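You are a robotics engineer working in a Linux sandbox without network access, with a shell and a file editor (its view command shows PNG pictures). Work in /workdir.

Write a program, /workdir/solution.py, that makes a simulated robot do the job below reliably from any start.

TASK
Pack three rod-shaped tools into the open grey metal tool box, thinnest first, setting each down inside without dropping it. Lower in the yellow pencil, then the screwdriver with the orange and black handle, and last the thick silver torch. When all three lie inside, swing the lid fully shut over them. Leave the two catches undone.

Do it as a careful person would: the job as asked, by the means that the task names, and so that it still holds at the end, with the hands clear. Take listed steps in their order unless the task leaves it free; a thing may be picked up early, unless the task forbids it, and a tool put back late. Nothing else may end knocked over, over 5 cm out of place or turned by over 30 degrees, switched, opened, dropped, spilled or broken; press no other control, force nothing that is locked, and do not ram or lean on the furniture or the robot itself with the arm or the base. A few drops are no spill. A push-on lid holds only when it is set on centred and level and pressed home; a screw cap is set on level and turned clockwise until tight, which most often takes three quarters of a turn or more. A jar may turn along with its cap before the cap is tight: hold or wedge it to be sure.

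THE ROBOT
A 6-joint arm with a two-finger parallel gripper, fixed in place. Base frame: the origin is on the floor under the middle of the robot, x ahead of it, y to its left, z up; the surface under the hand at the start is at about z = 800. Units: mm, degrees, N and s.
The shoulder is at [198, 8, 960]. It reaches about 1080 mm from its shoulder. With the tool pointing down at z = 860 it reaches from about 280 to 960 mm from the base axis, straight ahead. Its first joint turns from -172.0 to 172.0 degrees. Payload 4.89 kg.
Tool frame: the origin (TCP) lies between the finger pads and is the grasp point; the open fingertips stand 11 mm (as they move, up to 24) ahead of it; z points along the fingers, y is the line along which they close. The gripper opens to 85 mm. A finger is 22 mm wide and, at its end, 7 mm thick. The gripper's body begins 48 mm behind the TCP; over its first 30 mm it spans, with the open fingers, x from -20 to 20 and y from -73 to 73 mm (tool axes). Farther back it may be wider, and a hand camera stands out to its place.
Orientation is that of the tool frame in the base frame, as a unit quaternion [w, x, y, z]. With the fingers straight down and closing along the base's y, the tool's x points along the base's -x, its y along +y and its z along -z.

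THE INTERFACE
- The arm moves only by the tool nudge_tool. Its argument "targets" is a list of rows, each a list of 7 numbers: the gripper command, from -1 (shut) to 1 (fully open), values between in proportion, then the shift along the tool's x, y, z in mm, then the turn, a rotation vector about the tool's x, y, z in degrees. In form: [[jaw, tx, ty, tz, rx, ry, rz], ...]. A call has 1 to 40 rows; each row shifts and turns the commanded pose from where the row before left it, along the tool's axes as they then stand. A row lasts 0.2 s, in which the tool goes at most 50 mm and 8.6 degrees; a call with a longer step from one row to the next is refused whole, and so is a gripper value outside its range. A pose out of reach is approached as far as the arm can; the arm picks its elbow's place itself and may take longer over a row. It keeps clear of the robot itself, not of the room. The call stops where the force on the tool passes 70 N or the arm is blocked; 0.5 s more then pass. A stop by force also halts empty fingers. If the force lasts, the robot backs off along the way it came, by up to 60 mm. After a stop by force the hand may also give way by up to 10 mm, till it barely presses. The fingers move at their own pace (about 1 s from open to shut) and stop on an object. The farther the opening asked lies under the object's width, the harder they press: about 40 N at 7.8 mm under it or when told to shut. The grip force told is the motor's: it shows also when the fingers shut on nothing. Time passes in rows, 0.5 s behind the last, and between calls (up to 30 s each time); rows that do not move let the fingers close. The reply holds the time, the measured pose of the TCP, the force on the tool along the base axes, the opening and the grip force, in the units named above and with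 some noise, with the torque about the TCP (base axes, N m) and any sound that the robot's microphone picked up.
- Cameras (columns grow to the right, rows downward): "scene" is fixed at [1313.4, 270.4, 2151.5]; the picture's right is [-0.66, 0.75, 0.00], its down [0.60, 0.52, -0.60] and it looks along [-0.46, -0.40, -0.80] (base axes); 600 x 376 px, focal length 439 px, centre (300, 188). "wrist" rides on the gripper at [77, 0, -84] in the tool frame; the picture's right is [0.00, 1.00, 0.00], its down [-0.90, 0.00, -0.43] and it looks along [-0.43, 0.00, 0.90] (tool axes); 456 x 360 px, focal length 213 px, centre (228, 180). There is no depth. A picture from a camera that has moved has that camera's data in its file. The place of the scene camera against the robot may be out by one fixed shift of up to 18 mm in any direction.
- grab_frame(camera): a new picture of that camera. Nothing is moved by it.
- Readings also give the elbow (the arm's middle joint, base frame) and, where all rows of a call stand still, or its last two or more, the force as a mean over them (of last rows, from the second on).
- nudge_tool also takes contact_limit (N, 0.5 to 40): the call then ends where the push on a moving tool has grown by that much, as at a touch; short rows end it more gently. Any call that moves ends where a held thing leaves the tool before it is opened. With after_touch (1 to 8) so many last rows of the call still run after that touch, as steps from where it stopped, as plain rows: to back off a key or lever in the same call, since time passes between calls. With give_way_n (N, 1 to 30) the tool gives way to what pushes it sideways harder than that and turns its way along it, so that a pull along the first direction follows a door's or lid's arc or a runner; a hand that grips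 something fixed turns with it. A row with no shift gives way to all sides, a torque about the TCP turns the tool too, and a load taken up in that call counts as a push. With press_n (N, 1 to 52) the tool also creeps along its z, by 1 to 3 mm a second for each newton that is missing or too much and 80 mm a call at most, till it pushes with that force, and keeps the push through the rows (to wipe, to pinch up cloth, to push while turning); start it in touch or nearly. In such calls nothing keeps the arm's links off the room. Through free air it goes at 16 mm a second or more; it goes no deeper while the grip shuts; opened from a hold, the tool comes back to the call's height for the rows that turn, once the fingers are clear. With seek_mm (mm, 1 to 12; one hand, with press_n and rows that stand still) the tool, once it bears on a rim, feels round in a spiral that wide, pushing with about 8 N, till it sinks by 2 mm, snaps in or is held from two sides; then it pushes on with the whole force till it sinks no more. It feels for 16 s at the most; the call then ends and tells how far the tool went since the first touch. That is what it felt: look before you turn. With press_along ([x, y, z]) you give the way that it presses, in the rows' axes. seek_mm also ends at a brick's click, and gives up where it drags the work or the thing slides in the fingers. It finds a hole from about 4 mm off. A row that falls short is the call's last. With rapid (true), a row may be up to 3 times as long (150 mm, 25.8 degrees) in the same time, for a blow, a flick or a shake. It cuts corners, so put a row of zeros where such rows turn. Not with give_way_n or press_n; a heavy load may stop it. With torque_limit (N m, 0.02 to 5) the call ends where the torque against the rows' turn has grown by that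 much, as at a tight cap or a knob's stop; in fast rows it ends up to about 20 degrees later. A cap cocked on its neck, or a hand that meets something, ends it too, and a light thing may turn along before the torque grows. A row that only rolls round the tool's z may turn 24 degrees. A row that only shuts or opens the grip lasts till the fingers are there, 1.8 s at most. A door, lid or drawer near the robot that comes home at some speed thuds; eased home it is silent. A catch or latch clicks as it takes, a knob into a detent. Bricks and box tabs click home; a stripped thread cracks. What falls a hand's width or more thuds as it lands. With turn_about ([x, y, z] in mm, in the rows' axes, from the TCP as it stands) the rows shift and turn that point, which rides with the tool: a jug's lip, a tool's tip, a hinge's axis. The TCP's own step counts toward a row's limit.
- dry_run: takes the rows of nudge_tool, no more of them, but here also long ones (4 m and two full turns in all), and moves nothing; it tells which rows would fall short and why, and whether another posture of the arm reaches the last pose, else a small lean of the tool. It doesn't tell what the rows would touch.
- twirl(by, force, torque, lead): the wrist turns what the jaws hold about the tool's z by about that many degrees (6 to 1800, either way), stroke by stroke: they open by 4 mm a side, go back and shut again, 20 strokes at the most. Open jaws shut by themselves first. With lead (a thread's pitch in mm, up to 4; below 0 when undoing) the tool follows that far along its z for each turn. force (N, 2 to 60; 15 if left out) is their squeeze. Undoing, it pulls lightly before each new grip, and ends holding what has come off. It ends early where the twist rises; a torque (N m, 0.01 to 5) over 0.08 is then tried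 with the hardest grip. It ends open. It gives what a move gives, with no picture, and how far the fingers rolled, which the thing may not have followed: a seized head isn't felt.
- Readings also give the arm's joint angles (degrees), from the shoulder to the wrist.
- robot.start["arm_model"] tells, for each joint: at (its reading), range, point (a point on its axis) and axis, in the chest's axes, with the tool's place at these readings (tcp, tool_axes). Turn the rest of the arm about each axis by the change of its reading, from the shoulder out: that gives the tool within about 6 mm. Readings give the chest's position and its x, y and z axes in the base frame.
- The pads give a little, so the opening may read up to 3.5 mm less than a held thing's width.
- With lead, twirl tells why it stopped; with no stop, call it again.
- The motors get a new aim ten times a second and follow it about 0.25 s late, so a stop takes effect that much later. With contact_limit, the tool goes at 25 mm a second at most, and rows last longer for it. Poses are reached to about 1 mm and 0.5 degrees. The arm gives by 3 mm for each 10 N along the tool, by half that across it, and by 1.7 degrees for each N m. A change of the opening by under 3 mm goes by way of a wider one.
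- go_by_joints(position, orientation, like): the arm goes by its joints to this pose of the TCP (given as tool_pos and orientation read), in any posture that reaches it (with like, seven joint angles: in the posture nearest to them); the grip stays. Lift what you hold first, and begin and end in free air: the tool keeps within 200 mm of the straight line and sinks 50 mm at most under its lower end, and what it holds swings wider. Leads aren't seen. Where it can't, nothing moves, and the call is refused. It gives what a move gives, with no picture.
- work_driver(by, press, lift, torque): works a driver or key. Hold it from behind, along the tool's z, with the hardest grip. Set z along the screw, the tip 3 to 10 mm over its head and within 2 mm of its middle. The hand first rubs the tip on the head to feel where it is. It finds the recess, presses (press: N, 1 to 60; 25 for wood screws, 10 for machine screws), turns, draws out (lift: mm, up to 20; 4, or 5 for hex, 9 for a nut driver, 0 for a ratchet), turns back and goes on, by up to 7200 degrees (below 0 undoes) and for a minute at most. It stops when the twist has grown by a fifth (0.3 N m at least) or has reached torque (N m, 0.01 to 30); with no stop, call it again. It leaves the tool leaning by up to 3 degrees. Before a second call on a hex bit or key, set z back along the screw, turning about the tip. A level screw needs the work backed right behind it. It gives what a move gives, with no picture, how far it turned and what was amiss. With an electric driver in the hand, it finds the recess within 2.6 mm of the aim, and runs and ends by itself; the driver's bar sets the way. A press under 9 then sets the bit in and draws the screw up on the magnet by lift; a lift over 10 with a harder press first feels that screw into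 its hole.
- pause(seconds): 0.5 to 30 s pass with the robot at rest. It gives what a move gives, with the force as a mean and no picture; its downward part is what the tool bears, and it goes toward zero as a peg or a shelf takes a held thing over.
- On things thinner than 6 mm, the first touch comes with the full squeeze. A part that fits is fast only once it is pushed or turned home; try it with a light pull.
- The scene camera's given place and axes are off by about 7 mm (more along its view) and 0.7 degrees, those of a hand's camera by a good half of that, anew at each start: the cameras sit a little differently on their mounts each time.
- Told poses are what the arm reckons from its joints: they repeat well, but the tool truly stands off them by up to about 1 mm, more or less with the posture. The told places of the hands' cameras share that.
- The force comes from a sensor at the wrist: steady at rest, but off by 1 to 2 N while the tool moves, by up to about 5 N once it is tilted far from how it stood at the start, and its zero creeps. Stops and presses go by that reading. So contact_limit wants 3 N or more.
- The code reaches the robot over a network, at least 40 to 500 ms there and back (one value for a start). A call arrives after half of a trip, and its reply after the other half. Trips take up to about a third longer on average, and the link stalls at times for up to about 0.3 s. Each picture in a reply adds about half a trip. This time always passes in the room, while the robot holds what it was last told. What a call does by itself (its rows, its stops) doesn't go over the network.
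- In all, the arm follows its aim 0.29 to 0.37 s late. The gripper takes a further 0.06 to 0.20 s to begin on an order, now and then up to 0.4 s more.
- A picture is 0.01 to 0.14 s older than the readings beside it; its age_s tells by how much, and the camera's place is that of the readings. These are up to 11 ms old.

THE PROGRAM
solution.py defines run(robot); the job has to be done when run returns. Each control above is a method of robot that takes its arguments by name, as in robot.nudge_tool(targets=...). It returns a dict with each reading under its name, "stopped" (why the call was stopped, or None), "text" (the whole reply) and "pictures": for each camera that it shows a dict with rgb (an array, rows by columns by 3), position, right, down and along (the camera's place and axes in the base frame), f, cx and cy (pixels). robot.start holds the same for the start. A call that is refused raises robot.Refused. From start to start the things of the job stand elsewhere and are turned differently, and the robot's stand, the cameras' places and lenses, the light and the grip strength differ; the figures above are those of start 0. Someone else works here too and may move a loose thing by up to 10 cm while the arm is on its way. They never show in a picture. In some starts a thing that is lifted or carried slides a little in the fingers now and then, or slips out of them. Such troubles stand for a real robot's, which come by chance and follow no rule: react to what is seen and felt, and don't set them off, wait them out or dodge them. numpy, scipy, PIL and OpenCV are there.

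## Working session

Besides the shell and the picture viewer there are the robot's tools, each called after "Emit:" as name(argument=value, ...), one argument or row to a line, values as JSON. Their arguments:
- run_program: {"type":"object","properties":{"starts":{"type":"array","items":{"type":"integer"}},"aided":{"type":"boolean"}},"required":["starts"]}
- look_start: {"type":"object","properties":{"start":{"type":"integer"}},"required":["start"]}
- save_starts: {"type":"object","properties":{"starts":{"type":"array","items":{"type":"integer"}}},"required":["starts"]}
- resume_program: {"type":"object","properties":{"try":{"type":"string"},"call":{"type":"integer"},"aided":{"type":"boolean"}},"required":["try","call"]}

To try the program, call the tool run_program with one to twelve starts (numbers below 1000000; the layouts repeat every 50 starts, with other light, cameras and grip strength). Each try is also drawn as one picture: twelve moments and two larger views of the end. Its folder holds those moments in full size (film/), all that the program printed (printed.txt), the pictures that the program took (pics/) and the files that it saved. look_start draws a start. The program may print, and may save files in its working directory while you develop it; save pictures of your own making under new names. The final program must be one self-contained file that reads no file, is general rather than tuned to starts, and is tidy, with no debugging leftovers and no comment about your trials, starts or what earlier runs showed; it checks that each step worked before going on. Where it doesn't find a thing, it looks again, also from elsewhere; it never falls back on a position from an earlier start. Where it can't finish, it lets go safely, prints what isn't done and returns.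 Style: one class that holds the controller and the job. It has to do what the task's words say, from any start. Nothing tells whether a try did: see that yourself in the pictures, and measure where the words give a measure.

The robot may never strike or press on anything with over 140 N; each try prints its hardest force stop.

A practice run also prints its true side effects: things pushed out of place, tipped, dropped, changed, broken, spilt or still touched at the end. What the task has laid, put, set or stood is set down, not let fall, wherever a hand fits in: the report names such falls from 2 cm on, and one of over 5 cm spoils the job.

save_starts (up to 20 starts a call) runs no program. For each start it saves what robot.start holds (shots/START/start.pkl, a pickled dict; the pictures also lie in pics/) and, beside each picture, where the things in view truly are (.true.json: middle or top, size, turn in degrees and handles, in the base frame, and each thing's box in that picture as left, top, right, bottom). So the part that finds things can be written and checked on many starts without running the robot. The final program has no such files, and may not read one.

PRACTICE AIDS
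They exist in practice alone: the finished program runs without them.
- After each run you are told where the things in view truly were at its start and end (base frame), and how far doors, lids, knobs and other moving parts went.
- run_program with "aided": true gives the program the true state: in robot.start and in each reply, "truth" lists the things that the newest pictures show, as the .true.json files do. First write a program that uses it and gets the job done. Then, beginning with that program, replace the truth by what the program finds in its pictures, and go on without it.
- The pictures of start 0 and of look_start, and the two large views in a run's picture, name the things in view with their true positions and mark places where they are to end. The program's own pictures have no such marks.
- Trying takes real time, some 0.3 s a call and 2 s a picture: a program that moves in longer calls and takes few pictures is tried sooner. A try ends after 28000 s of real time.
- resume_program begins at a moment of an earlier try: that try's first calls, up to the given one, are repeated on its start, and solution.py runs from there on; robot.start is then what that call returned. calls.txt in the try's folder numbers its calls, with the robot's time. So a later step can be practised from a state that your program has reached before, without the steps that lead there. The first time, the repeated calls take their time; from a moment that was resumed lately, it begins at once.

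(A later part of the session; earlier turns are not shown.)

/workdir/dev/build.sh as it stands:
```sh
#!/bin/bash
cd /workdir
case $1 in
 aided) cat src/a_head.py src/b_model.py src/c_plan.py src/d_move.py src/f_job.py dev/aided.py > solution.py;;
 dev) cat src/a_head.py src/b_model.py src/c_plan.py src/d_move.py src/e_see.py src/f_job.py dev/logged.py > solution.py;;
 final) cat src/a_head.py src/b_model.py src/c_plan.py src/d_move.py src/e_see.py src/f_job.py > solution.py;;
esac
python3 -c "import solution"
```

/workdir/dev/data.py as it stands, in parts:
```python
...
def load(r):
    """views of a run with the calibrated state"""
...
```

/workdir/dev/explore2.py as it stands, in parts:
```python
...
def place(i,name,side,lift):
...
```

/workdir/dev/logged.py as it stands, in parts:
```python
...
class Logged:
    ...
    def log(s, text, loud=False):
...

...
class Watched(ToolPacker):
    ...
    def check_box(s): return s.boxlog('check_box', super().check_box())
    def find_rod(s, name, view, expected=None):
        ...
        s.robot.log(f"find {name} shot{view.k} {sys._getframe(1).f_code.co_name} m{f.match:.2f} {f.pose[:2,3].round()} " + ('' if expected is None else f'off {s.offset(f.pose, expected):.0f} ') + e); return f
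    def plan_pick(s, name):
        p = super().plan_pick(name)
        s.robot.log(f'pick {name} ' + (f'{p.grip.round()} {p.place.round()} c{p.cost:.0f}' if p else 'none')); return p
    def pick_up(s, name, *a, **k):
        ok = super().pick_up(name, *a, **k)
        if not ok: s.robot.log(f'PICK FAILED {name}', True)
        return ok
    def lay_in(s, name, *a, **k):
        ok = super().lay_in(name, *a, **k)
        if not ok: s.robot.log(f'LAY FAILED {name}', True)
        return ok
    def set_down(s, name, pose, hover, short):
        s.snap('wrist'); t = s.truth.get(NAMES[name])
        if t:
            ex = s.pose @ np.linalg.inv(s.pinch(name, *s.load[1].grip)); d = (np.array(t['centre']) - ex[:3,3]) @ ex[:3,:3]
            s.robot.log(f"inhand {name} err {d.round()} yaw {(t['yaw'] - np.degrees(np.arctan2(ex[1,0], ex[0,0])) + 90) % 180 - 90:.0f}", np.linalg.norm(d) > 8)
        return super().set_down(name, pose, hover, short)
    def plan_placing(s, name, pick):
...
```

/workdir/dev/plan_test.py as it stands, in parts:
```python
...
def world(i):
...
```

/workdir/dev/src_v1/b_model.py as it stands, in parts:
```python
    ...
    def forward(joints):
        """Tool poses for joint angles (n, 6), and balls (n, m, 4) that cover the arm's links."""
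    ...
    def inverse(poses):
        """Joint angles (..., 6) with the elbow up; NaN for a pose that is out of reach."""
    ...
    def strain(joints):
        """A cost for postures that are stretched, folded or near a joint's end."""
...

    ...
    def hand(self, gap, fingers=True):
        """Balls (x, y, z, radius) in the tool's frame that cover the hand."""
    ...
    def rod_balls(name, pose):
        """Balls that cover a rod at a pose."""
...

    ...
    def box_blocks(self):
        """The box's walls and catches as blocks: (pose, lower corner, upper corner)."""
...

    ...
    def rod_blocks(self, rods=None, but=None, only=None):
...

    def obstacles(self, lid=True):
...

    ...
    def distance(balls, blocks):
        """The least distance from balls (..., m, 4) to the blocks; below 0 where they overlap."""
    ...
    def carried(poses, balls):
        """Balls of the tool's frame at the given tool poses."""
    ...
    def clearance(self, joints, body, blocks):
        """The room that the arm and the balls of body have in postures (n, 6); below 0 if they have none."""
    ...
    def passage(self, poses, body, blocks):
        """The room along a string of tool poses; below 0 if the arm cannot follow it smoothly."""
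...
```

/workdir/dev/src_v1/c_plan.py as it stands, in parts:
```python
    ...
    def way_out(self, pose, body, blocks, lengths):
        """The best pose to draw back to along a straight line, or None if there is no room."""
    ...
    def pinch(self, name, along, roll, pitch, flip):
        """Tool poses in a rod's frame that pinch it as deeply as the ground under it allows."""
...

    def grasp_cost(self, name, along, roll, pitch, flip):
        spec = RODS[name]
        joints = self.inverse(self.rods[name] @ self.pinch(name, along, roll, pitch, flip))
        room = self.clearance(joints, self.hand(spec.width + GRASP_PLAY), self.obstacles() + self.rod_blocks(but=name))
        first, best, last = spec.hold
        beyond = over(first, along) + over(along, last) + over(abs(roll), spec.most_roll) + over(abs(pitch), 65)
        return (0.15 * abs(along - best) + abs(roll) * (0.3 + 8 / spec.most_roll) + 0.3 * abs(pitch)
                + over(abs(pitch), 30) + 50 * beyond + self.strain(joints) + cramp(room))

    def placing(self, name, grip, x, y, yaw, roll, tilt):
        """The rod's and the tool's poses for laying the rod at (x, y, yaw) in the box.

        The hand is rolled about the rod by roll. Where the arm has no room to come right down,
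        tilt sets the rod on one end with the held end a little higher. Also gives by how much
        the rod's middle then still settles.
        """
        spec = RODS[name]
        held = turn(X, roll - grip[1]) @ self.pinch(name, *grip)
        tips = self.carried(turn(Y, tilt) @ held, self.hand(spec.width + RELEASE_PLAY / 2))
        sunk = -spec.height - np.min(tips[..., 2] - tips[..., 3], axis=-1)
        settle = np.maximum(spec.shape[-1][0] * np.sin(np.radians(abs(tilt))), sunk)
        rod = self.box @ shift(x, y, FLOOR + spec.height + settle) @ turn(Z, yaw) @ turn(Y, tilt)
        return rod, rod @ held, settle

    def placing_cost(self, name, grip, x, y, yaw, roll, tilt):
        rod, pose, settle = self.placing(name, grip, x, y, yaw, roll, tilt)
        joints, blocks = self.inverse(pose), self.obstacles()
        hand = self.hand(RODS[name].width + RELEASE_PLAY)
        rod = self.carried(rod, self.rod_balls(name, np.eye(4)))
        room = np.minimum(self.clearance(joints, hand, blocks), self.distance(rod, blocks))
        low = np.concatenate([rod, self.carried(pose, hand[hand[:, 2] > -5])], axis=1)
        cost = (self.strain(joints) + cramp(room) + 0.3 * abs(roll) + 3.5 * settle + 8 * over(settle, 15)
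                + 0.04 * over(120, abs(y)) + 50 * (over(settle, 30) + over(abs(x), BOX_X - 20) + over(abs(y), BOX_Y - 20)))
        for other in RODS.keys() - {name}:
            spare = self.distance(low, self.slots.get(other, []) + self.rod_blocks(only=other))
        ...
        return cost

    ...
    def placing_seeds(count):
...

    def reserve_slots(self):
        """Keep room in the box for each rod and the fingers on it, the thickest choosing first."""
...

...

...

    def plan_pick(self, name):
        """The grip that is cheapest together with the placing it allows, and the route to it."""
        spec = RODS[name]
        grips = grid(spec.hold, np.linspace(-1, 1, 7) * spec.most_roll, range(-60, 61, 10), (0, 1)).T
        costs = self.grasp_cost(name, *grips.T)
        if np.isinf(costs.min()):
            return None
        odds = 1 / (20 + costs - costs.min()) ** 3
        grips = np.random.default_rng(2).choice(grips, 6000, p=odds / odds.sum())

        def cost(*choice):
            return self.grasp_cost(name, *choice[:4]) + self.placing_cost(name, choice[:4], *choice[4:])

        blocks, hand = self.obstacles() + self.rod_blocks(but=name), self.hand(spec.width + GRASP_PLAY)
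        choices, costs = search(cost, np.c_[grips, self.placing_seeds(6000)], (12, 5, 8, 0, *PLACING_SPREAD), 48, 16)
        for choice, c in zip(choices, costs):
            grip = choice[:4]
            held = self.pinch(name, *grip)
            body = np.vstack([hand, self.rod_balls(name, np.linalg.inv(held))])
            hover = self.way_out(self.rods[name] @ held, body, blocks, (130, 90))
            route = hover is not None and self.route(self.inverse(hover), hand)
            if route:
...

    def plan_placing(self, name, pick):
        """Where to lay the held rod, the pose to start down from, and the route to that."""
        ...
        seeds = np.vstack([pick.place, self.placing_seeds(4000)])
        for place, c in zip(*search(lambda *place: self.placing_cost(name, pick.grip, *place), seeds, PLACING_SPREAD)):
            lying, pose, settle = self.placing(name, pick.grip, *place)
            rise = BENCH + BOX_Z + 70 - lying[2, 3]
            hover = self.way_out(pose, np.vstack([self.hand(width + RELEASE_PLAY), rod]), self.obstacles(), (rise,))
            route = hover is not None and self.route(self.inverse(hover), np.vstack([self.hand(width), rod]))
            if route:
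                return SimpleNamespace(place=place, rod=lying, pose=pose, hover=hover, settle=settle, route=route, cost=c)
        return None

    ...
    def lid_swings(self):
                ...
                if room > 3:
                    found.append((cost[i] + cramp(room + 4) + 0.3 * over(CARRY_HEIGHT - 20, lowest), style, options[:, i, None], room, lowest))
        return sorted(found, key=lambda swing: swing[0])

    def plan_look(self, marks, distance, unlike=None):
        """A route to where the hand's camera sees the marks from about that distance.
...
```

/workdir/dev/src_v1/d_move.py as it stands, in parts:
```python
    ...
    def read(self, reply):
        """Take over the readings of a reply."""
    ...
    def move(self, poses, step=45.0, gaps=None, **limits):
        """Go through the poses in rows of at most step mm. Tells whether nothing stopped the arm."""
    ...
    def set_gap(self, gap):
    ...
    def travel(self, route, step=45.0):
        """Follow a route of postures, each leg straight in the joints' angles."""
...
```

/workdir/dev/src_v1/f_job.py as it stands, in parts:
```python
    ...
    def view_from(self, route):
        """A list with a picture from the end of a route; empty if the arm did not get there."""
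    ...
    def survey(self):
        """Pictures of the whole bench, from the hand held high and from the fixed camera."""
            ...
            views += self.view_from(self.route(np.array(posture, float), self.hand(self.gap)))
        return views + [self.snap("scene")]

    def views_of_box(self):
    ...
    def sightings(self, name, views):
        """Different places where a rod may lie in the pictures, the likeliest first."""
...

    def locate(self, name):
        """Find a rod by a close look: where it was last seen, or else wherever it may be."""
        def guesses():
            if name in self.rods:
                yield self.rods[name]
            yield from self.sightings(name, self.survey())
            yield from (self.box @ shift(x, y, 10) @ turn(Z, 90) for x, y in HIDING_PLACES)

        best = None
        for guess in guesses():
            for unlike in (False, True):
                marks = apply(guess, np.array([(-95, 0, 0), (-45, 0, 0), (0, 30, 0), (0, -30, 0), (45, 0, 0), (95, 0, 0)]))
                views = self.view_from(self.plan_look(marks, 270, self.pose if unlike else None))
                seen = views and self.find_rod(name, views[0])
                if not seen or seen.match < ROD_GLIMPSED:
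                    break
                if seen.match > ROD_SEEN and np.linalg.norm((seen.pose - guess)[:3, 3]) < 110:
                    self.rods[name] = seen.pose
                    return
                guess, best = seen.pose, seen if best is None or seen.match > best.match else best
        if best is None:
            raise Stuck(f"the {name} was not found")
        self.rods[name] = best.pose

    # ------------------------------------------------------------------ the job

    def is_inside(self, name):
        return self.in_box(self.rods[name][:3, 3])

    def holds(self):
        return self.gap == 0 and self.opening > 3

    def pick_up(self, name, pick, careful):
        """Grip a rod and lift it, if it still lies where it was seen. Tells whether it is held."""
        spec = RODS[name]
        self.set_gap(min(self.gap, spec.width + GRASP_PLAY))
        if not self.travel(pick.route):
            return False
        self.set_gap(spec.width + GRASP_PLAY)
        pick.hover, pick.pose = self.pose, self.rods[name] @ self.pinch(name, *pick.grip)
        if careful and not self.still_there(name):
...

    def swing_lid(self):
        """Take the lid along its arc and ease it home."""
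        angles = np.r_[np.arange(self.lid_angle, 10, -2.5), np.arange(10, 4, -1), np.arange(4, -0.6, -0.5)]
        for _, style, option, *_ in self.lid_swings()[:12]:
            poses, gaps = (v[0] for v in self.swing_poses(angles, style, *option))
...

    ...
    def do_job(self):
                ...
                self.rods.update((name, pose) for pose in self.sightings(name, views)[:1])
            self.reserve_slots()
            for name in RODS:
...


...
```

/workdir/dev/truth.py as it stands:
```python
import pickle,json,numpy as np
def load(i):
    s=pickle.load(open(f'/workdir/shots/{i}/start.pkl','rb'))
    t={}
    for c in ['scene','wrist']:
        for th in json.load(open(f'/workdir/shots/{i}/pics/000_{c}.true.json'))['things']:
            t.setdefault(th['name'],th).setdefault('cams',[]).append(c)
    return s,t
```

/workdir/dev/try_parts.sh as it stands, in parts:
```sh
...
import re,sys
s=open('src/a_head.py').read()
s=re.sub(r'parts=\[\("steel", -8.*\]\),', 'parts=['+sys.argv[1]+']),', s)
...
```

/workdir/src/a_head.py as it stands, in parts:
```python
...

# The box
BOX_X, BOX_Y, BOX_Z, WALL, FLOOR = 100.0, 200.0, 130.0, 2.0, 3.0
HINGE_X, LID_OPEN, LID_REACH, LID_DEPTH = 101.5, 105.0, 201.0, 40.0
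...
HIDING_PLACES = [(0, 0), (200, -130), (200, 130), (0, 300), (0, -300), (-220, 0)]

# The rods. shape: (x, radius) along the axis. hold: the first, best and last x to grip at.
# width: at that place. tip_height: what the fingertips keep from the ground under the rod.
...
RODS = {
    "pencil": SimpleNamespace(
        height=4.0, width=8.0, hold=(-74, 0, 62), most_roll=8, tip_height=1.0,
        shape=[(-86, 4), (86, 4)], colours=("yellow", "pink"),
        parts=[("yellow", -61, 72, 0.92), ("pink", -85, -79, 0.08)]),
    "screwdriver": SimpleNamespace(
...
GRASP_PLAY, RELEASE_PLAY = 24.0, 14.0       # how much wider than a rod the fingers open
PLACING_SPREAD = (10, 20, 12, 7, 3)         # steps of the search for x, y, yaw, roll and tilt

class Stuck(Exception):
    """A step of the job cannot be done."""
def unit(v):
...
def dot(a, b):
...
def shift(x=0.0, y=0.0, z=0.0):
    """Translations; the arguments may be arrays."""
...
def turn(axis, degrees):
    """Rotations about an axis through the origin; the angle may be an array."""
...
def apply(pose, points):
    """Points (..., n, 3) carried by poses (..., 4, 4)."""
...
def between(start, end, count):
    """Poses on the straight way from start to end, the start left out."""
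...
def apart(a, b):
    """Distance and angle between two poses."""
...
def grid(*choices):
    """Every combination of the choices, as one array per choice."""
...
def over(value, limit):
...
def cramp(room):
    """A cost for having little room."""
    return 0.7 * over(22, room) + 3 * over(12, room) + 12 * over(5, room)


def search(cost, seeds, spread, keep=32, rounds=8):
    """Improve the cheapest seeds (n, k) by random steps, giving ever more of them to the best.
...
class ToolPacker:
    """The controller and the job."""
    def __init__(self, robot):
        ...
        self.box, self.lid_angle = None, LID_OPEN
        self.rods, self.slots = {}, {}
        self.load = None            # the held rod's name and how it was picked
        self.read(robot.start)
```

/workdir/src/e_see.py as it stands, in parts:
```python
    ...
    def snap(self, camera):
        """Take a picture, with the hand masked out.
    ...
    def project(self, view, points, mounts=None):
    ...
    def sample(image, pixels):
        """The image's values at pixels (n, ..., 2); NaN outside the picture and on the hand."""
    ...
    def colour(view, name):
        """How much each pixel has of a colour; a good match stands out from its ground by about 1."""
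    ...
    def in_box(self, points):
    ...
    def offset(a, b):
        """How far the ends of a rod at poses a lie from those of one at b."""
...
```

```bash
cd /workdir/dev; cat > behind.py <<'E'
from plan_test import *
for i in range(50):
    s,t,P=world(i)
    for n,T in P.rods.items():
        d=np.linalg.inv(P.box)@T
        gap=P.distance(P.rod_balls(n,T)*(1,1,0,1)+(0,0,880,0),P.box_blocks())
        g=grid(RODS[n].hold,(0,),(0,),(0,1)); room=P.clearance(P.inverse(T@P.pinch(n,*g)),P.hand(RODS[n].width+24),P.obstacles())
        if room.max()<15 or gap<70: print(i,n,'in box frame',d[:2,3].round(),'yaw',round(np.degrees(np.arctan2(d[1,0],d[0,0]))),'gap',gap.round(),'upright room',room.max().round(),'r',np.hypot(*T[:2,3]).round(), 'box faces',round((np.degrees(np.arctan2(P.box[1,0],P.box[0,0])-np.arctan2(P.box[1,3],P.box[0,3]-60))+180)%360-180))
E
python3 behind.py; python3 -c "
import pickle; s=pickle.load(open('/workdir/shots/0/start.pkl','rb')); print([j['range'] for j in s['arm_model']['joints']] if 'joints' in s['arm_model'] else s['arm_model'])" | cut -c1-900
```

```text
1 pencil in box frame [-135.  340.] yaw 115 gap 60.0 upright room 92.0 r 430.0 box faces 46
3 pencil in box frame [ 170. -384.] yaw -21 gap 150.0 upright room -7.0 r 741.0 box faces 170
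3 torch in box frame [  24. -593.] yaw 136 gap 320.0 upright room -100.0 r 989.0 box faces 170
4 pencil in box frame [-230. -112.] yaw -27 gap 11.0 upright room 69.0 r 627.0 box faces -72
4 screwdriver in box frame [ 546. -105.] yaw -151 gap 355.0 upright room -100.0 r 991.0 box faces -72
5 pencil in box frame [205. -76.] yaw 88 gap 95.0 upright room -42.0 r 724.0 box faces 126
8 screwdriver in box frame [103. 366.] yaw 67 gap 63.0 upright room -1.0 r 806.0 box faces -163
10 pencil in box frame [-272. -104.] yaw 1 gap 16.0 upright room 100.0 r 470.0 box faces -69
10 torch in box frame [-227.    1.] yaw -44 gap 20.0 upright room 44.0 r 576.0 box faces -69
11 pencil in box frame [ 187. -335.] yaw 145 gap 84.0 upright room -9.0 r 621.0 box faces 170
11 torch in box frame [  77. -696.] yaw 100 gap 401.0 upright room -100.0 r 966.0 box faces 170
12 screwdriver in box frame [185.  69.] yaw -81 gap 53.0 upright room -100.0 r 984.0 box faces -31
14 screwdriver in box frame [192.  15.] yaw 116 gap 43.0 upright room -100.0 r 963.0 box faces -31
15 pencil in box frame [260. -37.] yaw 91 gap 152.0 upright room -47.0 r 692.0 box faces 120
17 screwdriver in box frame [ -20. -455.] yaw -139 gap 176.0 upright room -100.0 r 1045.0 box faces 12
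20 screwdriver in box frame [-82. 410.] yaw -50 gap 132.0 upright room -75.0 r 945.0 box faces -160
21 pencil in box frame [203.  39.] yaw -101 gap 80.0 upright room -18.0 r 593.0 box faces 129
21 screwdriver in box frame [-262.  -35.] yaw -132 gap 48.0 upright room 9.0 r 920.0 box faces 129
23 pencil in box frame [198.  61.] yaw 100 gap 76.0 upright room -42.0 r 673.0 box faces 109
23 screwdriver in box frame [-477.  -10.] yaw 48 gap 243.0 upright room -100.0 r 1019.0 box faces 109
23 torch in box frame [372.  55.] yaw -10 gap 179.0 upright room -8.0 r 696.0 box faces 109
25 screwdriver in box frame [-182. -219.] yaw 79 gap -3.0 upright room 90.0 r 826.0 box faces 14
26 pencil in box frame [-136. -265.] yaw 108 gap 51.0 upright room 77.0 r 618.0 box faces -78
26 screwdriver in box frame [ 479. -160.] yaw -145 gap 293.0 upright room -100.0 r 999.0 box faces -78
27 screwdriver in box frame [-274.  225.] yaw 178 gap 66.0 upright room 85.0 r 603.0 box faces 112
27 torch in box frame [251. -11.] yaw 169 gap 53.0 upright room -42.0 r 587.0 box faces 112
28 torch in box frame [ 751. -201.] yaw 103 gap 610.0 upright room -100.0 r 1013.0 box faces 119
29 screwdriver in box frame [ 261. -199.] yaw -24 gap 55.0 upright room -16.0 r 783.0 box faces -66
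30 pencil in box frame [340. 148.] yaw 47 gap 176.0 upright room -10.0 r 720.0 box faces 92
31 screwdriver in box frame [437. -67.] yaw -76 gap 296.0 upright room -100.0 r 991.0 box faces -78
33 pencil in box frame [-199. -224.] yaw -101 gap 18.0 upright room 91.0 r 581.0 box faces -78
33 screwdriver in box frame [385.  -8.] yaw -167 gap 184.0 upright room -100.0 r 979.0 box faces -78
34 pencil in box frame [-209.   49.] yaw 131 gap 50.0 upright room 28.0 r 554.0 box faces -6
37 screwdriver in box frame [-208. -413.] yaw 64 gap 138.0 upright room -100.0 r 1034.0 box faces 26
39 pencil in box frame [-245.  -93.] yaw -159 gap 23.0 upright room 74.0 r 730.0 box faces -73
40 pencil in box frame [339.  96.] yaw 27 gap 158.0 upright room -11.0 r 744.0 box faces 96
40 screwdriver in box frame [-300.  151.] yaw -49 gap 66.0 upright room 87.0 r 703.0 box faces 96
43 pencil in box frame [231. 122.] yaw 118 gap 85.0 upright room -24.0 r 619.0 box faces 95
46 pencil in box frame [-267.   -1.] yaw 130 gap 48.0 upright room 82.0 r 727.0 box faces -66
46 screwdriver in box frame [ 246. -205.] yaw -172 gap 47.0 upright room 18.0 r 789.0 box faces -66
47 torch in box frame [-248.  102.] yaw -131 gap 31.0 upright room 35.0 r 757.0 box faces -72
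48 pencil in box frame [298. 117.] yaw -125 gap 143.0 upright room -22.0 r 669.0 box faces 93
49 pencil in box frame [ 236. -144.] yaw 87 gap 126.0 upright room 1.0 r 487.0 box faces -178
{'at': [-86.62, -3.97, 0.0, 70.19, 66.2, 90.0, -86.6], 'range': [[-170.0, 170.0], [-95.0, 112.0], [0.0, 0.0], [2.0, 164.0], [-66.0, 273.0], [-170.0, 170.0], [-175.0, 175.0]], 'point': [[60.0, 0.0, 0.0], [197.8, 8.1, 0.0], [197.8, 8.1, 0.0], [65.3, 29.8, 424.0], [86.4, -328.3, 582.0], [213.2, -320.8, 582.0], [219.1, -420.6, 482.0]], 'axis': [[0.0, 0.0, 1.0], [0.9983, 0.059, 0.0], [0.0, 0.0, 0.0], [0.9983, 0.059, 0.0], [-0.9983, -0.059, 0.0], [-0.059, 0.9983, 0.0003], [0.0, 0.0003, -1.0]], 'slides': [False, False, False, False, False, False, False], 'tcp': [219.1, -420.6, 340.0], 'tool_axes': [[-1.0, 0.0003, 0.0], [0.0003, 1.0, 0.0003], [0.0, 0.0003, -1.0]]}
```

```bash
cd /workdir/dev; cat > tight.py <<'E'
from plan_test import *
np.set_printoptions(linewidth=200,suppress=True,precision=0)
for i in map(int,sys.argv[1:]):
    s,t,P=world(i); print(i,'box r',np.hypot(P.box[0,3]-60,P.box[1,3]).round())
    # lowest reachable fingertip height over the box, any orientation
    hand=P.hand(22); blocks=P.obstacles()
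    def pose(x,y,z,a,b,c): return P.box@shift(x,y,z)@turn(X,a)@turn(Y,b)@turn(Z,c)@turn(X,180)@shift(0,0,-24)
    for side in (1,-1):
        def cost(x,y,z,a,b,c):
            J=P.inverse(pose(x,y,z,a,b,c)); room=P.clearance(J,hand,blocks)
            return over(z,3)+over(3,z)+10*over(8,room)+0.1*np.hypot(a,b)+np.where(np.isnan(J[:,0]),1e3,0)+over(0,side*y)+over(abs(x),90)+over(abs(y),190)
        r=np.random.default_rng(0); seeds=r.uniform((-90,-190,3,-45,-45,0),(90,190,80,45,45,360),(20000,6))
        b,c=search(cost,seeds,(10,20,8,6,6,15),48,20); J=P.inverse(pose(*b[:1].T)); 
        L=P.forward(J)[1][0]; dl=[P.distance(L[k:k+1],blocks) for k in range(len(L))]
        print('  side',side,b[0],c[0].round(),'joints',J[0],'tight link ball',np.argmin(dl),np.round(min(dl)),'hand',P.distance(P.carried(pose(*b[:1].T),hand),blocks))
E
OMP_NUM_THREADS=1 python3 tight.py 8 20 38 49
```

```text
8 box r 698.0
  side 1 [ 27. 134.  56. -25.  -6.  90.] 56.0 joints [ -85.   49.   56.   83.   76. -137.] tight link ball 22 8.0 hand [8.]
  side -1 [  14. -167.   56.    0.  -26.   96.] 55.0 joints [ -54.   44.   64.   84.   96. -107.] tight link ball 18 8.0 hand [8.]
20 box r 592.0
  side 1 [ 12.   1.  34.  -1. -29. 296.] 33.0 joints [ 15.  37.  82.  93. 102.  38.] tight link ball 18 8.0 hand [8.]
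  side -1 [  19. -164.   18.   -6.  -28.  288.] 18.0 joints [26. 33. 90. 95. 93. 53.] tight link ball 18 8.0 hand [8.]
38 box r 627.0
  side 1 [-41.   2.  38.   0. -17. 180.] 37.0 joints [-29.  41.  72.  97.  94. 166.] tight link ball 18 8.0 hand [8.]
  side -1 [   7. -150.   28.    2.  -24.  296.] 27.0 joints [-17.  41.  75.  91.  93.  63.] tight link ball 17 8.0 hand [8.]
49 box r 656.0
  side 1 [ 65.  67.  32. -36. -16. 214.] 33.0 joints [-78.  40.  80.  85.  70. 104.] tight link ball 21 8.0 hand [8.]
  side -1 [ -23. -126.   42.   -0.  -19.  207.] 41.0 joints [-50.  44.  66.  92.  91. 150.] tight link ball 17 8.0 hand [9.]
```

```bash
cd /workdir; python3 - <<'E'
def sub(p,*pairs):
    s=open(p).read()
    for a,b in pairs:
        assert s.count(a)==1,(p,a,s.count(a)); s=s.replace(a,b)
    open(p,'w').write(s)
s=open('src/a_head.py').read()
a=s.index('# The rods.'); b=s.index('PLACING_SPREAD')
s=s[:a]+'''# The rods. shape: (x, radius) along the axis. hold: the first, best and last x to carry it by;
# tug: the first and last x to drag it by. width: where it is held. most_roll, easy_pitch: how far
# the hand may lean across and along it. tip_height: what the fingertips keep from the ground.
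# parts: (colour, first x, last x, weight in the match).
RODS = {
    "pencil": SimpleNamespace(
        shape=[(-86, 4), (86, 4)], height=4.0, width=8.0,
        hold=(-74, 0, 62), tug=(-74, 62), most_roll=8, easy_pitch=15, tip_height=1.0,
        colours=("yellow", "pink"),
        parts=[("yellow", -61, 72, 0.92), ("pink", -85, -79, 0.08)]),
    "screwdriver": SimpleNamespace(
        shape=[(-103, 12), (-92, 16), (-50, 16), (-24, 12.5), (0, 13), (1, 3), (99, 3)], height=15.5, width=31.0,
        hold=(-80, -48, -20), tug=(-88, 85), most_roll=32, easy_pitch=30, tip_height=3.0,
        colours=("orange", "black", "steel"),
        parts=[("orange", -20, -4, 0.35), ("orange", -98, -91, 0.2), ("black", -82, -30, 0.3), ("steel", 12, 82, 0.15)]),
    "torch": SimpleNamespace(
        shape=[(-84, 14), (24, 14), (47, 21), (86, 21)], height=21.5, width=29.0,
        hold=(-50, -20, 5), tug=(-74, 5), most_roll=28, easy_pitch=30, tip_height=4.0,
        colours=("steel", "relief"),
        parts=[("steel", -78, -10, 0.3), ("steel", 26, 76, 0.3), ("relief", -78, 10, 0.2), ("relief", 26, 68, 0.2)]),
}
UNSEEN = 0.2                                            # the match that a hidden part counts for
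ROD_SEEN, ROD_GLIMPSED, ROD_LOST = 0.62, 0.4, 0.2       # grades of a match
GRASP_PLAY, RELEASE_PLAY = 24.0, 14.0       # how much wider than a rod the fingers open
AWKWARD = 30.0                              # the cost of a grip from which on the rod is dragged out first
DRAG_HEIGHT = 8.0
GRIP_SPREAD = (12, 5, 8, 0)                 # steps of the search for along, roll, pitch and flip
'''+s[b:]
s=s.replace('''        self.rods, self.slots = {}, {}
''','''        self.rods, self.slots = {}, {}
        self.overview = []          # pictures of the whole bench
''')
open('src/a_head.py','w').write(s)

s=open('src/c_plan.py').read()
a=s.index('    def grasp_cost'); b=s.index('    def placing(self')
s=s[:a]+'''    def grasp_cost(self, name, rod, span, along, roll, pitch, flip):
        """A cost for gripping a rod that lies at the pose rod, within the span of places along it."""
        spec = RODS[name]
        joints = self.inverse(rod @ self.pinch(name, along, roll, pitch, flip))
        room = self.clearance(joints, self.hand(spec.width + GRASP_PLAY), self.obstacles() + self.rod_blocks(but=name))
        beyond = over(span[0], along) + over(along, span[-1]) + over(abs(roll), spec.most_roll) + over(abs(pitch), 65)
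        return (0.15 * abs(along - spec.hold[1]) + abs(roll) * (0.3 + 8 / spec.most_roll) + 0.3 * abs(pitch)
                + over(abs(pitch), spec.easy_pitch) + 50 * beyond + self.strain(joints) + cramp(room))

    def approach(self, name, grip):
        """The pose at which a grip holds the rod, the pose to come in from and the route to that, or None."""
        held, hand = self.pinch(name, *grip), self.hand(RODS[name].width + GRASP_PLAY)
        body = np.vstack([hand, self.rod_balls(name, np.linalg.inv(held))])
        pose = self.rods[name] @ held
        hover = self.way_out(pose, body, self.obstacles() + self.rod_blocks(but=name), (130, 90))
        route = hover is not None and self.route(self.inverse(hover), hand)
        return SimpleNamespace(grip=grip, pose=pose, hover=hover, route=route) if route else None

    def plan_drag(self, name):
        """For a rod that lies awkwardly: a grip, and a level shift that brings it to bare bench with room."""
        spec, rod = RODS[name], self.rods[name]
        plain = grid(spec.hold, np.array((-0.7, 0, 0.7)) * spec.most_roll, range(-30, 31, 15), (0, 1))

        def ease(pose):
            return self.grasp_cost(name, pose, spec.hold, *plain).min()

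        now = min(ease(rod), 150)
        if now < AWKWARD:
            return None
        shifts = shift(*grid(*[range(-280, 281, 35)] * 2))
        footprint = grid(np.linspace(-100, 100, 9), (-30, 0, 30), (-spec.height,)).T
        swept = np.stack([apply(between(rod, step @ rod, 6), footprint) for step in shifts])
        clutter = 1 - self.bareness(swept.reshape(len(shifts), -1, 3)).reshape(swept.shape[:3])
        costs = (0.04 * np.linalg.norm(shifts[:, :3, 3], axis=1) + 100 * clutter[:, -1].mean(axis=1)
                 + 40 * clutter.mean(axis=(1, 2)))
        costs += [ease(step @ rod) if cost < now else 0 for step, cost in zip(shifts, costs)]
        seeds = grid(np.linspace(*spec.tug, 8), np.linspace(-1, 1, 7) * spec.most_roll, range(-60, 61, 10), (0, 1)).T
        hand, blocks = self.hand(spec.width + GRASP_PLAY), self.obstacles() + self.rod_blocks(but=name)
        for grip in search(lambda *grip: self.grasp_cost(name, rod, spec.tug, *grip), seeds, GRIP_SPREAD, 8)[0]:
            drag = self.approach(name, grip)
            for step in shifts[np.argsort(costs)[:np.sum(costs < now - 8)]] if drag else []:
                body = np.vstack([hand, self.rod_balls(name, np.linalg.inv(drag.pose) @ rod)])
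                if self.passage(between(drag.pose, step @ drag.pose, 16), body, blocks) > 3:
                    drag.step, drag.exit = step, self.way_out(step @ drag.pose, hand, blocks, (130, 90))
                    if drag.exit is not None:
                        return drag
        return None

'''+s[b:]
a=s.index('    def plan_pick'); b=s.index('    def plan_placing')
s=s[:a]+'''    def plan_pick(self, name):
        """The grip that is cheapest together with the placing it allows, and the way to it."""
        spec, rod = RODS[name], self.rods[name]
        grips = grid(spec.hold, np.linspace(-1, 1, 7) * spec.most_roll, range(-60, 61, 10), (0, 1)).T
        costs = self.grasp_cost(name, rod, spec.hold, *grips.T)
        if np.isinf(costs.min()):
            return None
        odds = 1 / (20 + costs - costs.min()) ** 3
        grips = np.random.default_rng(2).choice(grips, 6000, p=odds / odds.sum())

        def cost(*choice):
            return self.grasp_cost(name, rod, spec.hold, *choice[:4]) + self.placing_cost(name, choice[:4], *choice[4:])

        for choice in search(cost, np.c_[grips, self.placing_seeds(6000)], GRIP_SPREAD + PLACING_SPREAD, 48, 16)[0]:
            pick = self.approach(name, choice[:4])
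            if pick:
                pick.place = choice[4:]
                return pick
        return None

'''+s[b:]
s=s.replace("for place, c in zip(*search(lambda *place: self.placing_cost(name, pick.grip, *place), seeds, PLACING_SPREAD)):","for place in search(lambda *place: self.placing_cost(name, pick.grip, *place), seeds, PLACING_SPREAD)[0]:")
s=s.replace("settle=settle, route=route, cost=c)","settle=settle, route=route)")
s=s.replace("self.obstacles(), (rise,))","self.obstacles(), (rise + 40, rise))")
s=s.replace("over(settle, 30)","over(settle, 35)")
s=s.replace("style, options[:, i, None], room, lowest))","style, options[:, i, None]))")
open('src/c_plan.py','w').write(s)

sub('src/e_see.py',('''    # The box
''','''    def bareness(self, spots):
        """How surely the bench is bare at spots (n, m, 3) on it, from 0 to 1."""
        seen = [self.sample(cv2.erode(self.colour(view, "bench"), None), self.project(view, spots)) for view in self.overview]
        return np.nan_to_num(seen).max(axis=0)

    # The box
'''))
E
cat > dev/plan_test.py <<'E'
import sys,time; sys.path.insert(0,'/workdir/dev')
from truth import load
exec(''.join(open(f'/workdir/src/{n}.py').read() for n in ['a_head','b_model','c_plan','d_move','e_see']))
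cv2.setNumThreads(1)
def world(i):
    s,t=load(i); P=ToolPacker(SimpleNamespace(start=s,grab_frame=lambda camera:s)); L=t['tool box lid']; ax=np.array(L['axis']); c=t['tool box']['centre']
    yaw=np.degrees(np.arctan2(ax[1],ax[0]))-90
    P.box=shift(c[0],c[1],800)@turn(Z,yaw); P.lid_angle=105; P.rods={}; P.slots={}
    for n,m in [('pencil','pencil'),('screwdriver','cross screwdriver'),('torch','torch')]:
        P.rods[n]=shift(*t[m]['centre'][:2],800+RODS[n].height)@turn(Z,t[m]['yaw'])
    P.joints=np.delete(s['joint angles'],2); P.overview=[P.snap('scene'),P.snap('wrist')]
    return s,t,P
f=lambda z:','.join(str(int(v)) for v in z)
def one(i):
    s,t,P=world(i); out=f'{i:2d}'; t0=time.time()
    P.reserve_slots()
    for n in RODS:
        P.slots.pop(n,None); out+=' |'
        for _ in range(2):
            d=P.plan_drag(n)
            if not d: break
            out+=f' DRAG({f(d.grip[:3])} by {f(d.step[:2,3]@P.box[:2,:2])})'; P.rods[n]=d.step@P.rods[n]; P.joints=P.inverse(d.exit)
        g=P.plan_pick(n); p=None
        if g:
            P.joints=g.route[-1]; p=P.plan_placing(n,g)
            r1=P.passage(g.pose[None],P.hand(RODS[n].width+24),P.obstacles())
        if p:
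            P.rods[n]=P.box@shift(*p.place[:2],3+RODS[n].height)@turn(Z,p.place[2]); P.joints=p.route[-1]
            r2=P.passage(p.pose[None],np.vstack([P.hand(RODS[n].width+14),P.rod_balls(n,np.linalg.inv(p.pose)@p.rod)]),P.obstacles())
            sp=P.distance(P.rod_balls(n,P.rods[n]),P.rod_blocks(but=n))
            out+=f' {f(g.grip[:3])}'+(f' r{r1:.0f}' if r1<15 else '')+'>'+(f' L{p.settle:.0f}' if p.settle>2 else '')+(f' r{r2:.0f}' if r2<12 else '')+(f' s{sp:.0f}' if sp<4 else '')
        else: out+=' FAIL'+('p' if g else 'g')
    return out+f' {time.time()-t0:.0f}s'
if __name__=='__main__':
    from multiprocessing import Pool
    for o in Pool(2).imap(one,map(int,sys.argv[1:]) if len(sys.argv)>1 else range(50)): print(o,flush=True)
E
OMP_NUM_THREADS=1 python3 dev/plan_test.py 5 12 14 15 21 23 27 43 8 20 38 49 17 37
```

```text
 5 | DRAG(62,7,35 by 52,114) 0,0,13> | -50,0,6> | -20,0,0> 18s
12 | 0,0,2> | DRAG(84,11,62 by 34,-245) -42,0,30> | -20,0,0> 14s
14 | 0,0,3> | DRAG(-87,-29,-38 by 34,-105) -48,-16,-26> | -19,0,0> 27s
15 | DRAG(61,0,-20 by 49,99) 5,0,11> | -47,0,0> | -19,0,0> 14s
21 | -13,-6,15 r12> | -48,0,10> | -20,0,0> 15s
23 | DRAG(61,8,-44 by 60,50) 0,1,-7> | -30,0,-30> | -19,0,14> 20s
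27 | 3,0,9> | -47,0,0> | -42,0,29> 18s
43 | DRAG(0,8,-7 by 70,35) 0,0,-9> | -47,0,0> | -20,0,-7> 17s
 8 | FAILp | -76,31,-5> L19 r5 | -49,19,30> L23 r5 s-14 14s
20 | -69,-1,17> L15 r5 | -21,-31,-24> r5 | -29,22,25> r8 11s
38 | -71,0,10> L15 r5 | -62,27,-27> L14 r12 | -16,25,16> L6 r5 11s
49 | -63,0,-19> L13 r5 | -77,22,-2> L15 r7 | 4,8,30> L7 r5 s-0 12s
17 | 0,0,8> | -48,22,-6> | -19,0,0> 11s
37 | 8,0,-3> | -47,-30,6> | -19,0,3> 11s
```

```bash
cd /workdir/dev; cat > dbg8.py <<'E'
from plan_test import *
np.set_printoptions(linewidth=200,suppress=True,precision=0)
s,t,P=world(8); P.reserve_slots(); n='pencil'; g=P.plan_pick(n); print(g.grip,g.place); P.joints=P.inverse(g.hover)
w=8; rod=P.rod_balls(n,np.linalg.inv(P.pinch(n,*g.grip)))
for place,c in list(zip(*search(lambda *p:P.placing_cost(n,g.grip,*p),np.vstack([g.place,P.placing_seeds(4000)]),PLACING_SPREAD)))[:5]:
    lying,pose,settle=P.placing(n,g.grip,*place); body=np.vstack([P.hand(w+14),rod]); J=P.inverse(pose[None]); L=P.forward(J)[1][0]
    print(place,round(c),'settle',settle.round(),'links',P.distance(L,P.obstacles()).round(),'hand',P.distance(P.carried(pose,P.hand(22)),P.obstacles()).round(),'rod',P.distance(P.carried(pose,rod),P.obstacles()).round(),J[0], P.way_out(pose,body,P.obstacles(),(200,160)) is not None)
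E
OMP_NUM_THREADS=1 python3 dbg8.py
```

```text
[43.  0. 11.  1.] [  30. -177.  272.  -18.   -1.]
[  32. -177.  272.  -17.   -1.] 110 settle 1.0 links 1.0 hand 5.0 rod 1.0 [-49.  29. 112. 159.  98. -99.] False
[  33. -179.  293.  -10.    2.] 129 settle 2.0 links 6.0 hand -0.0 rod -0.0 [ -50.   27.  114.  156.   95. -121.] False
[-18. 177.  95.   5.   0.] 174 settle 1.0 links 1.0 hand 9.0 rod 0.0 [-86.  54.  56. 104.  79.  39.] False
[ -18. -179.  297.   24.  -10.] 206 settle 14.0 links -2.0 hand -2.0 rod -0.0 [ -46.   44.   71.   96.  104. -124.] False
[ -39. -178.  271.   17.  -12.] 244 settle 18.0 links -3.0 hand 0.0 rod -1.0 [ -50.   47.   63.   93.   92. -103.] False
```

```bash
cd /workdir; cat > dev/ed.py <<'E'
def sub(p,*pairs):
    p='/workdir/src/'+p+'.py' if '/' not in p else p
    s=open(p).read()
    for a,b in pairs:
        assert s.count(a)==1,(p,a,s.count(a)); s=s.replace(a,b)
    open(p,'w').write(s)
def block(p,start,end,new):
    p='/workdir/src/'+p+'.py' if '/' not in p else p
    s=open(p).read(); assert s.count(start)==1,(start,s.count(start)); a=s.index(start); b=s.index(end,a+1) if end else len(s)
    open(p,'w').write(s[:a]+new+s[b:])
E
cd dev; python3 - <<'E'
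from ed import *
block('c_plan','    def placing_cost','        for other in','''    def placing_cost(self, name, grip, x, y, yaw, roll, tilt):
        rod, pose, settle = self.placing(name, grip, x, y, yaw, roll, tilt)
        joints, hand = self.inverse(pose), self.hand(RODS[name].width + RELEASE_PLAY)
        rod = self.carried(rod, self.rod_balls(name, np.eye(4)))
        to_walls = (BOX_X - WALL, BOX_Y - WALL) - abs(apply(np.linalg.inv(self.box), rod[..., :3])[..., :2]) - rod[..., 3:]
        room = self.clearance(joints, hand, self.obstacles())
        low = np.concatenate([rod, self.carried(pose, hand[hand[:, 2] > -5])], axis=1)
        cost = (self.strain(joints) + cramp(room) + cramp(to_walls.min(axis=(1, 2)) - 4) + 0.3 * abs(roll)
                + 3.5 * settle + 8 * over(settle, 15) + 50 * over(settle, 35) + 0.04 * over(120, abs(y)))
''')
sub('a_head',('3 * over(12, room) + 12 * over(5, room)','3 * over(12, room) + 25 * over(5, room)'))
E
cd ..; OMP_NUM_THREADS=1 python3 dev/plan_test.py 8 20 38 49 11 3
```

```text
 8 | 61,-4,44> L26 r5 | -79,31,-3 r13> L25 r5 s-5 | -49,25,5> L23 r5 10s
20 | -69,0,13> L15 r5 | -20,-31,-20 r15> r5 | -49,12,-16> r5 10s
38 | 61,1,2> L16 r5 | -69,-27,-2> L15 r8 s-8 | -28,27,11> L5 r6 10s
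49 | -69,-3,-19> L14 r5 | -77,22,5> L15 r7 | -45,-26,-28> L13 13s
11 | 49,6,28> r11 | -48,18,13> r12 | -24,0,20> 11s
 3 | 7,0,17> r5 | -38,3,22> | -2,19,9> L13 s-18 10s
```

```bash
cd /workdir/dev; python3 - <<'E'
from ed import *
block('c_plan','    def reserve_slots','    def plan_placing','''    def grips_with_placings(self, name):
        """Pairs of a grip and a placing that it allows, the cheapest first."""
        spec, rod = RODS[name], self.rods[name]
        grips = grid(spec.hold, np.linspace(-1, 1, 7) * spec.most_roll, range(-60, 61, 10), (0, 1)).T
        costs = self.grasp_cost(name, rod, spec.hold, *grips.T)
        if np.isinf(costs.min()):
            return []
        odds = 1 / (20 + costs - costs.min()) ** 3
        grips = np.random.default_rng(2).choice(grips, 6000, p=odds / odds.sum())

        def cost(*choice):
            return self.grasp_cost(name, rod, spec.hold, *choice[:4]) + self.placing_cost(name, choice[:4], *choice[4:])

        choices = search(cost, np.c_[grips, self.placing_seeds(6000)], GRIP_SPREAD + PLACING_SPREAD, 48, 16)[0]
        return [(choice[:4], choice[4:]) for choice in choices]

    def reserve_slots(self, names):
        """Keep room in the box for these rods and the fingers on them, the last choosing first."""
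        self.slots = {}
        for name in reversed(names):
            for grip, place in self.grips_with_placings(name)[:1] if name in self.rods else []:
                rod, reach = self.placing(name, grip, *place)[0], RODS[name].width / 2 + 16
                fingers = rod, (grip[0] - 11, -reach, -10), (grip[0] + 11, reach, 0)
                self.slots[name] = [*self.rod_blocks({name: rod}), fingers]

    def plan_pick(self, name):
        for grip, place in self.grips_with_placings(name):
            pick = self.approach(name, grip)
            if pick:
                pick.place = place
                return pick
        return None

''')
sub('c_plan',('''+ over(abs(pitch), spec.easy_pitch) + 50''','''+ over(abs(pitch), spec.easy_pitch) + 5 * over(abs(pitch), spec.easy_pitch + 17)
                + 50'''))
sub('/workdir/dev/plan_test.py',('P.reserve_slots()',"P.reserve_slots(['screwdriver','torch'])"))
E
cd ..; OMP_NUM_THREADS=1 python3 dev/plan_test.py > dev/plan.txt; grep -E ' r[0-9-]| L| s-?[0-9]|FAIL|DRAG' dev/plan.txt
```

```text
 3 | 7,0,17> r11 | -70,4,-45> | -23,21,19> L2 s-0 15s
 5 | DRAG(62,8,31 by 52,114) 0,0,14> | -47,0,5> | -19,0,0> 24s
 8 | 61,-1,-13> L31 r5 | -76,31,-2 r13> L27 r5 s-8 | -49,23,21> L23 r5 s3 18s
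11 | 27,6,24> r9 | -57,17,5> | -20,0,21> 17s
12 | 0,0,5> | DRAG(85,12,60 by 34,-245) -42,0,30> | -20,0,0> 19s
14 | 0,0,0> | DRAG(-88,-29,-39 by 34,-105) -49,-16,-26> | -19,0,0> 20s
15 | DRAG(61,0,-20 by 49,99) 5,0,11> | -48,0,0> | -20,0,0> 21s
20 | -56,0,14> L14 r10 | -24,-31,-22 r14> L9 r5 | -46,-27,-25> r9 17s
21 | -17,-7,14 r14> | -48,0,10> | -19,0,0> 22s
23 | DRAG(61,8,39 by 60,50) -1,1,7> | -30,0,-30> | -19,0,14> 25s
38 | 50,-4,-28> L15 r5 | -72,25,-27> L13 r12 s4 | -22,27,15> L5 r5 19s
43 | DRAG(0,8,-7 by 70,35) 0,0,9> | -48,0,0> | -19,0,-6> 23s
49 | -73,-1,-20> L14 r8 | -74,23,2> L15 r7 | -22,-27,35> L4 r6 s-0 21s
```

```bash
cd /workdir/dev; python3 - <<'E'
from ed import *
block('f_job','    def locate','    def swing_lid','''    def locate(self, name):
        """Find a rod by a close look: where it was last seen, or else wherever it may be."""
        def guesses():
            if name in self.rods:
                yield self.rods[name]
            yield from self.sightings(name, self.survey())
            yield from (self.box @ shift(x, y, 10) @ turn(Z, 90) for x, y in HIDING_PLACES)

        doubtful = []
        for guess in guesses():
            for look in range(3):
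                marks = apply(guess, np.array([(-95, 0, 0), (-45, 0, 0), (0, 30, 0), (0, -30, 0), (45, 0, 0), (95, 0, 0)]))
                views = self.view_from(self.plan_look(marks, 270, self.pose if look else None))
                seen = views and self.find_rod(name, views[0])
                if not seen or seen.match < ROD_GLIMPSED:
                    break
                if np.linalg.norm((seen.pose - guess)[:3, 3]) < 110:
                    if seen.match > ROD_SEEN:
                        self.rods[name] = seen.pose
                        return
                    doubtful.append(seen)
                guess = seen.pose
        if not doubtful:
            raise Stuck(f"the {name} was not found")
        self.rods[name] = max(doubtful, key=lambda seen: seen.match).pose

    def still_there(self, name):
        seen = self.find_rod(name, self.snap("wrist"), self.rods[name])
        return seen.match > ROD_LOST and self.offset(seen.pose, self.rods[name]) < 14

    # ------------------------------------------------------------------ the job

    def holds(self):
        return self.gap == 0 and self.opening > 3

    def grip(self, name, pick, careful):
        """Come in and close the fingers on a rod. Tells whether it is held.

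        When careful, the hand draws back if it sees that the rod has been moved.
        """
        spec = RODS[name]
        self.set_gap(min(self.gap, spec.width + GRASP_PLAY))
        if not self.travel(pick.route):
            return False
        self.set_gap(spec.width + GRASP_PLAY)
        near = shift(*(50 * unit((pick.hover - pick.pose)[:3, 3]))) @ pick.pose
        for pose in (near, pick.pose):
            self.move([pose], step=12, contact_limit=10)
            if apart(self.pose, pose)[0] > 4 or careful and not self.still_there(name):
                break
        else:
            if spec.height < 5:
                self.move([shift(0, 0, -4) @ pick.pose], step=1, contact_limit=4)
                self.move([shift(0, 0, 1) @ self.pose])
            self.set_gap(0.0)
            width = 2 * np.interp(pick.grip[0], *np.transpose(spec.shape))
            if self.holds() and 0.5 * width < self.opening < spec.width + 8:
                self.load = name, pick
                return True
            self.set_gap(spec.width + GRASP_PLAY)
        self.move([pick.hover], step=20)
        return False

    def set_down(self, pose, hover, short=np.inf):
        """Lower the held rod until it bears on the ground, let go and draw back.

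        It is not let go if something stops it more than short before the pose. Tells whether it was set down.
        """
        spec = RODS[self.load[0]]
        way = unit(pose[:3, 3] - self.pose[:3, 3])
        self.move([pose, shift(0, 0, -3) @ pose], step=12, contact_limit=5 if spec.height < 5 else 10)
        arrived = self.holds() and dot(pose[:3, 3] - self.pose[:3, 3], way) < short
        if arrived:
            self.move([shift(0, 0, 2.0) @ self.pose])
            self.set_gap(spec.width + RELEASE_PLAY)
            self.load = None
        self.move([hover], step=15)
        return arrived

    def let_go(self):
        """Put a rod that is still in the fingers back where it was taken from."""
        if self.load and self.holds():
            name, pick = self.load
            if apart(self.pose, pick.pose)[0] > apart(pick.hover, pick.pose)[0]:
                rod = self.rod_balls(name, np.linalg.inv(self.pinch(name, *pick.grip)))
                route = self.route(self.inverse(pick.hover), np.vstack([self.hand(self.opening), rod]))
                if not route or not self.travel(route, step=35):
                    return
            self.set_down(pick.pose, pick.hover)
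        self.load = None

    def drag_out(self, name, drag):
        """Draw the gripped rod out to where there is room, just clear of the bench, and let go of it there."""
        raised = shift(0, 0, DRAG_HEIGHT) @ drag.pose
        self.move([raised, drag.step @ raised], step=8, contact_limit=12)
        covered = shift(*(self.pose - raised)[:2, 3])
        self.rods[name] = covered @ self.rods[name]
        if apart(covered, drag.step)[0] < 10:
            self.set_down(drag.step @ drag.pose, drag.exit)
        else:
            self.set_down(covered @ drag.pose, covered @ raised)
            self.move([raised, drag.hover], step=12, contact_limit=12)
        self.load = None

    def lay_in(self, name, pick, allowance):
        """Carry the gripped rod over the box and set it down inside. Tells whether that was done.

        allowance is by how much the rod may come to rest higher than planned.
        """
        if self.move([between(pick.pose, pick.hover, 4)[0]], step=8) and self.holds():
            placing = self.move([pick.hover], step=20) and self.plan_placing(name, pick)
            if placing and self.travel(placing.route, step=35) and self.holds():
                if self.distance(self.rod_balls(name, placing.rod), self.rod_blocks(but=name)) < 2:
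                    allowance = np.inf
                if self.set_down(placing.pose, placing.hover, min(allowance, MOST_SETTLING - placing.settle)):
                    self.rods[name] = placing.rod
                    return True
        if not self.holds():
            self.rods[name] = self.lying(name, *self.pose[:2, 3], 0)
            if apart(self.pose, pick.pose)[0] < apart(pick.hover, pick.pose)[0]:
                self.move([pick.hover], step=20)
        self.let_go()
        return False

    def pack(self, name):
        """Get one rod into the box and see that it lies there."""
        self.slots.pop(name, None)
        tried, drags, layings = [], 0, 0
        for _ in range(12):
            self.locate(name)
            if self.in_box(self.rods[name][:3, 3]):
                return
            drag = drags < 3 and self.plan_drag(name)
            pick = drag or self.plan_pick(name)
            if not pick:
                raise Stuck(f"the {name} is out of reach")
            unmoved = any(self.offset(self.rods[name], pose) < 8 for pose in tried)
            tried.append(self.rods[name])
            drags += bool(drag)
            if not self.grip(name, pick, careful=not unmoved):
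                continue
            if drag:
                self.drag_out(name, drag)
                continue
            layings += 1
            laid = self.lay_in(name, pick, allowance=12 * layings)
            if self.load:
                break
            for view in self.check_box()[-2:]:
                seen = self.find_rod(name, view, self.rods[name])
                if laid and seen.match > ROD_GLIMPSED and self.in_box(seen.pose[:3, 3]):
                    self.rods[name] = seen.pose
                    return
        raise Stuck(f"the {name} could not be laid in the box")

''')
sub('f_job',('''        return views + [self.snap("scene")]
''','''        self.overview = views + [self.snap("scene")]
        return self.overview
'''),('self.reserve_slots()','self.reserve_slots(list(RODS)[1:])'),('for _, style, option, *_ in','for _, style, option in'))
sub('a_head',('DRAG_HEIGHT = 8.0\n','DRAG_HEIGHT = 8.0\nMOST_SETTLING = 42.0                        # no rod is let go higher than this above its rest\n'))
L='/workdir/dev/logged.py'
block(L,'    def plan_pick','    def lay_in','''    def plan_pick(s, name):
        p = super().plan_pick(name)
        s.robot.log(f'pick {name} ' + (f'{p.grip.round()} {p.place.round()}' if p else 'none')); return p
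    def plan_drag(s, name):
        p = super().plan_drag(name)
        if p: s.robot.log(f'DRAG {name} {p.grip.round()} {p.step[:2,3]}', True)
        return p
    def grip(s, name, *a, **k):
        ok = super().grip(name, *a, **k)
        if not ok: s.robot.log(f'PICK FAILED {name}', True)
        return ok
''')
sub(L,('''set_down(s, name, pose, hover, short):
        s.snap''','''set_down(s, *a):
        name = s.load[0]; s.snap'''),('super().set_down(name, pose, hover, short)','super().set_down(*a)'),(" c{p.cost:.0f}' if p else 'none')); return p\n    def lid","' if p else 'none')); return p\n    def lid"))
E
./build.sh dev
```

```text
(no output)
```

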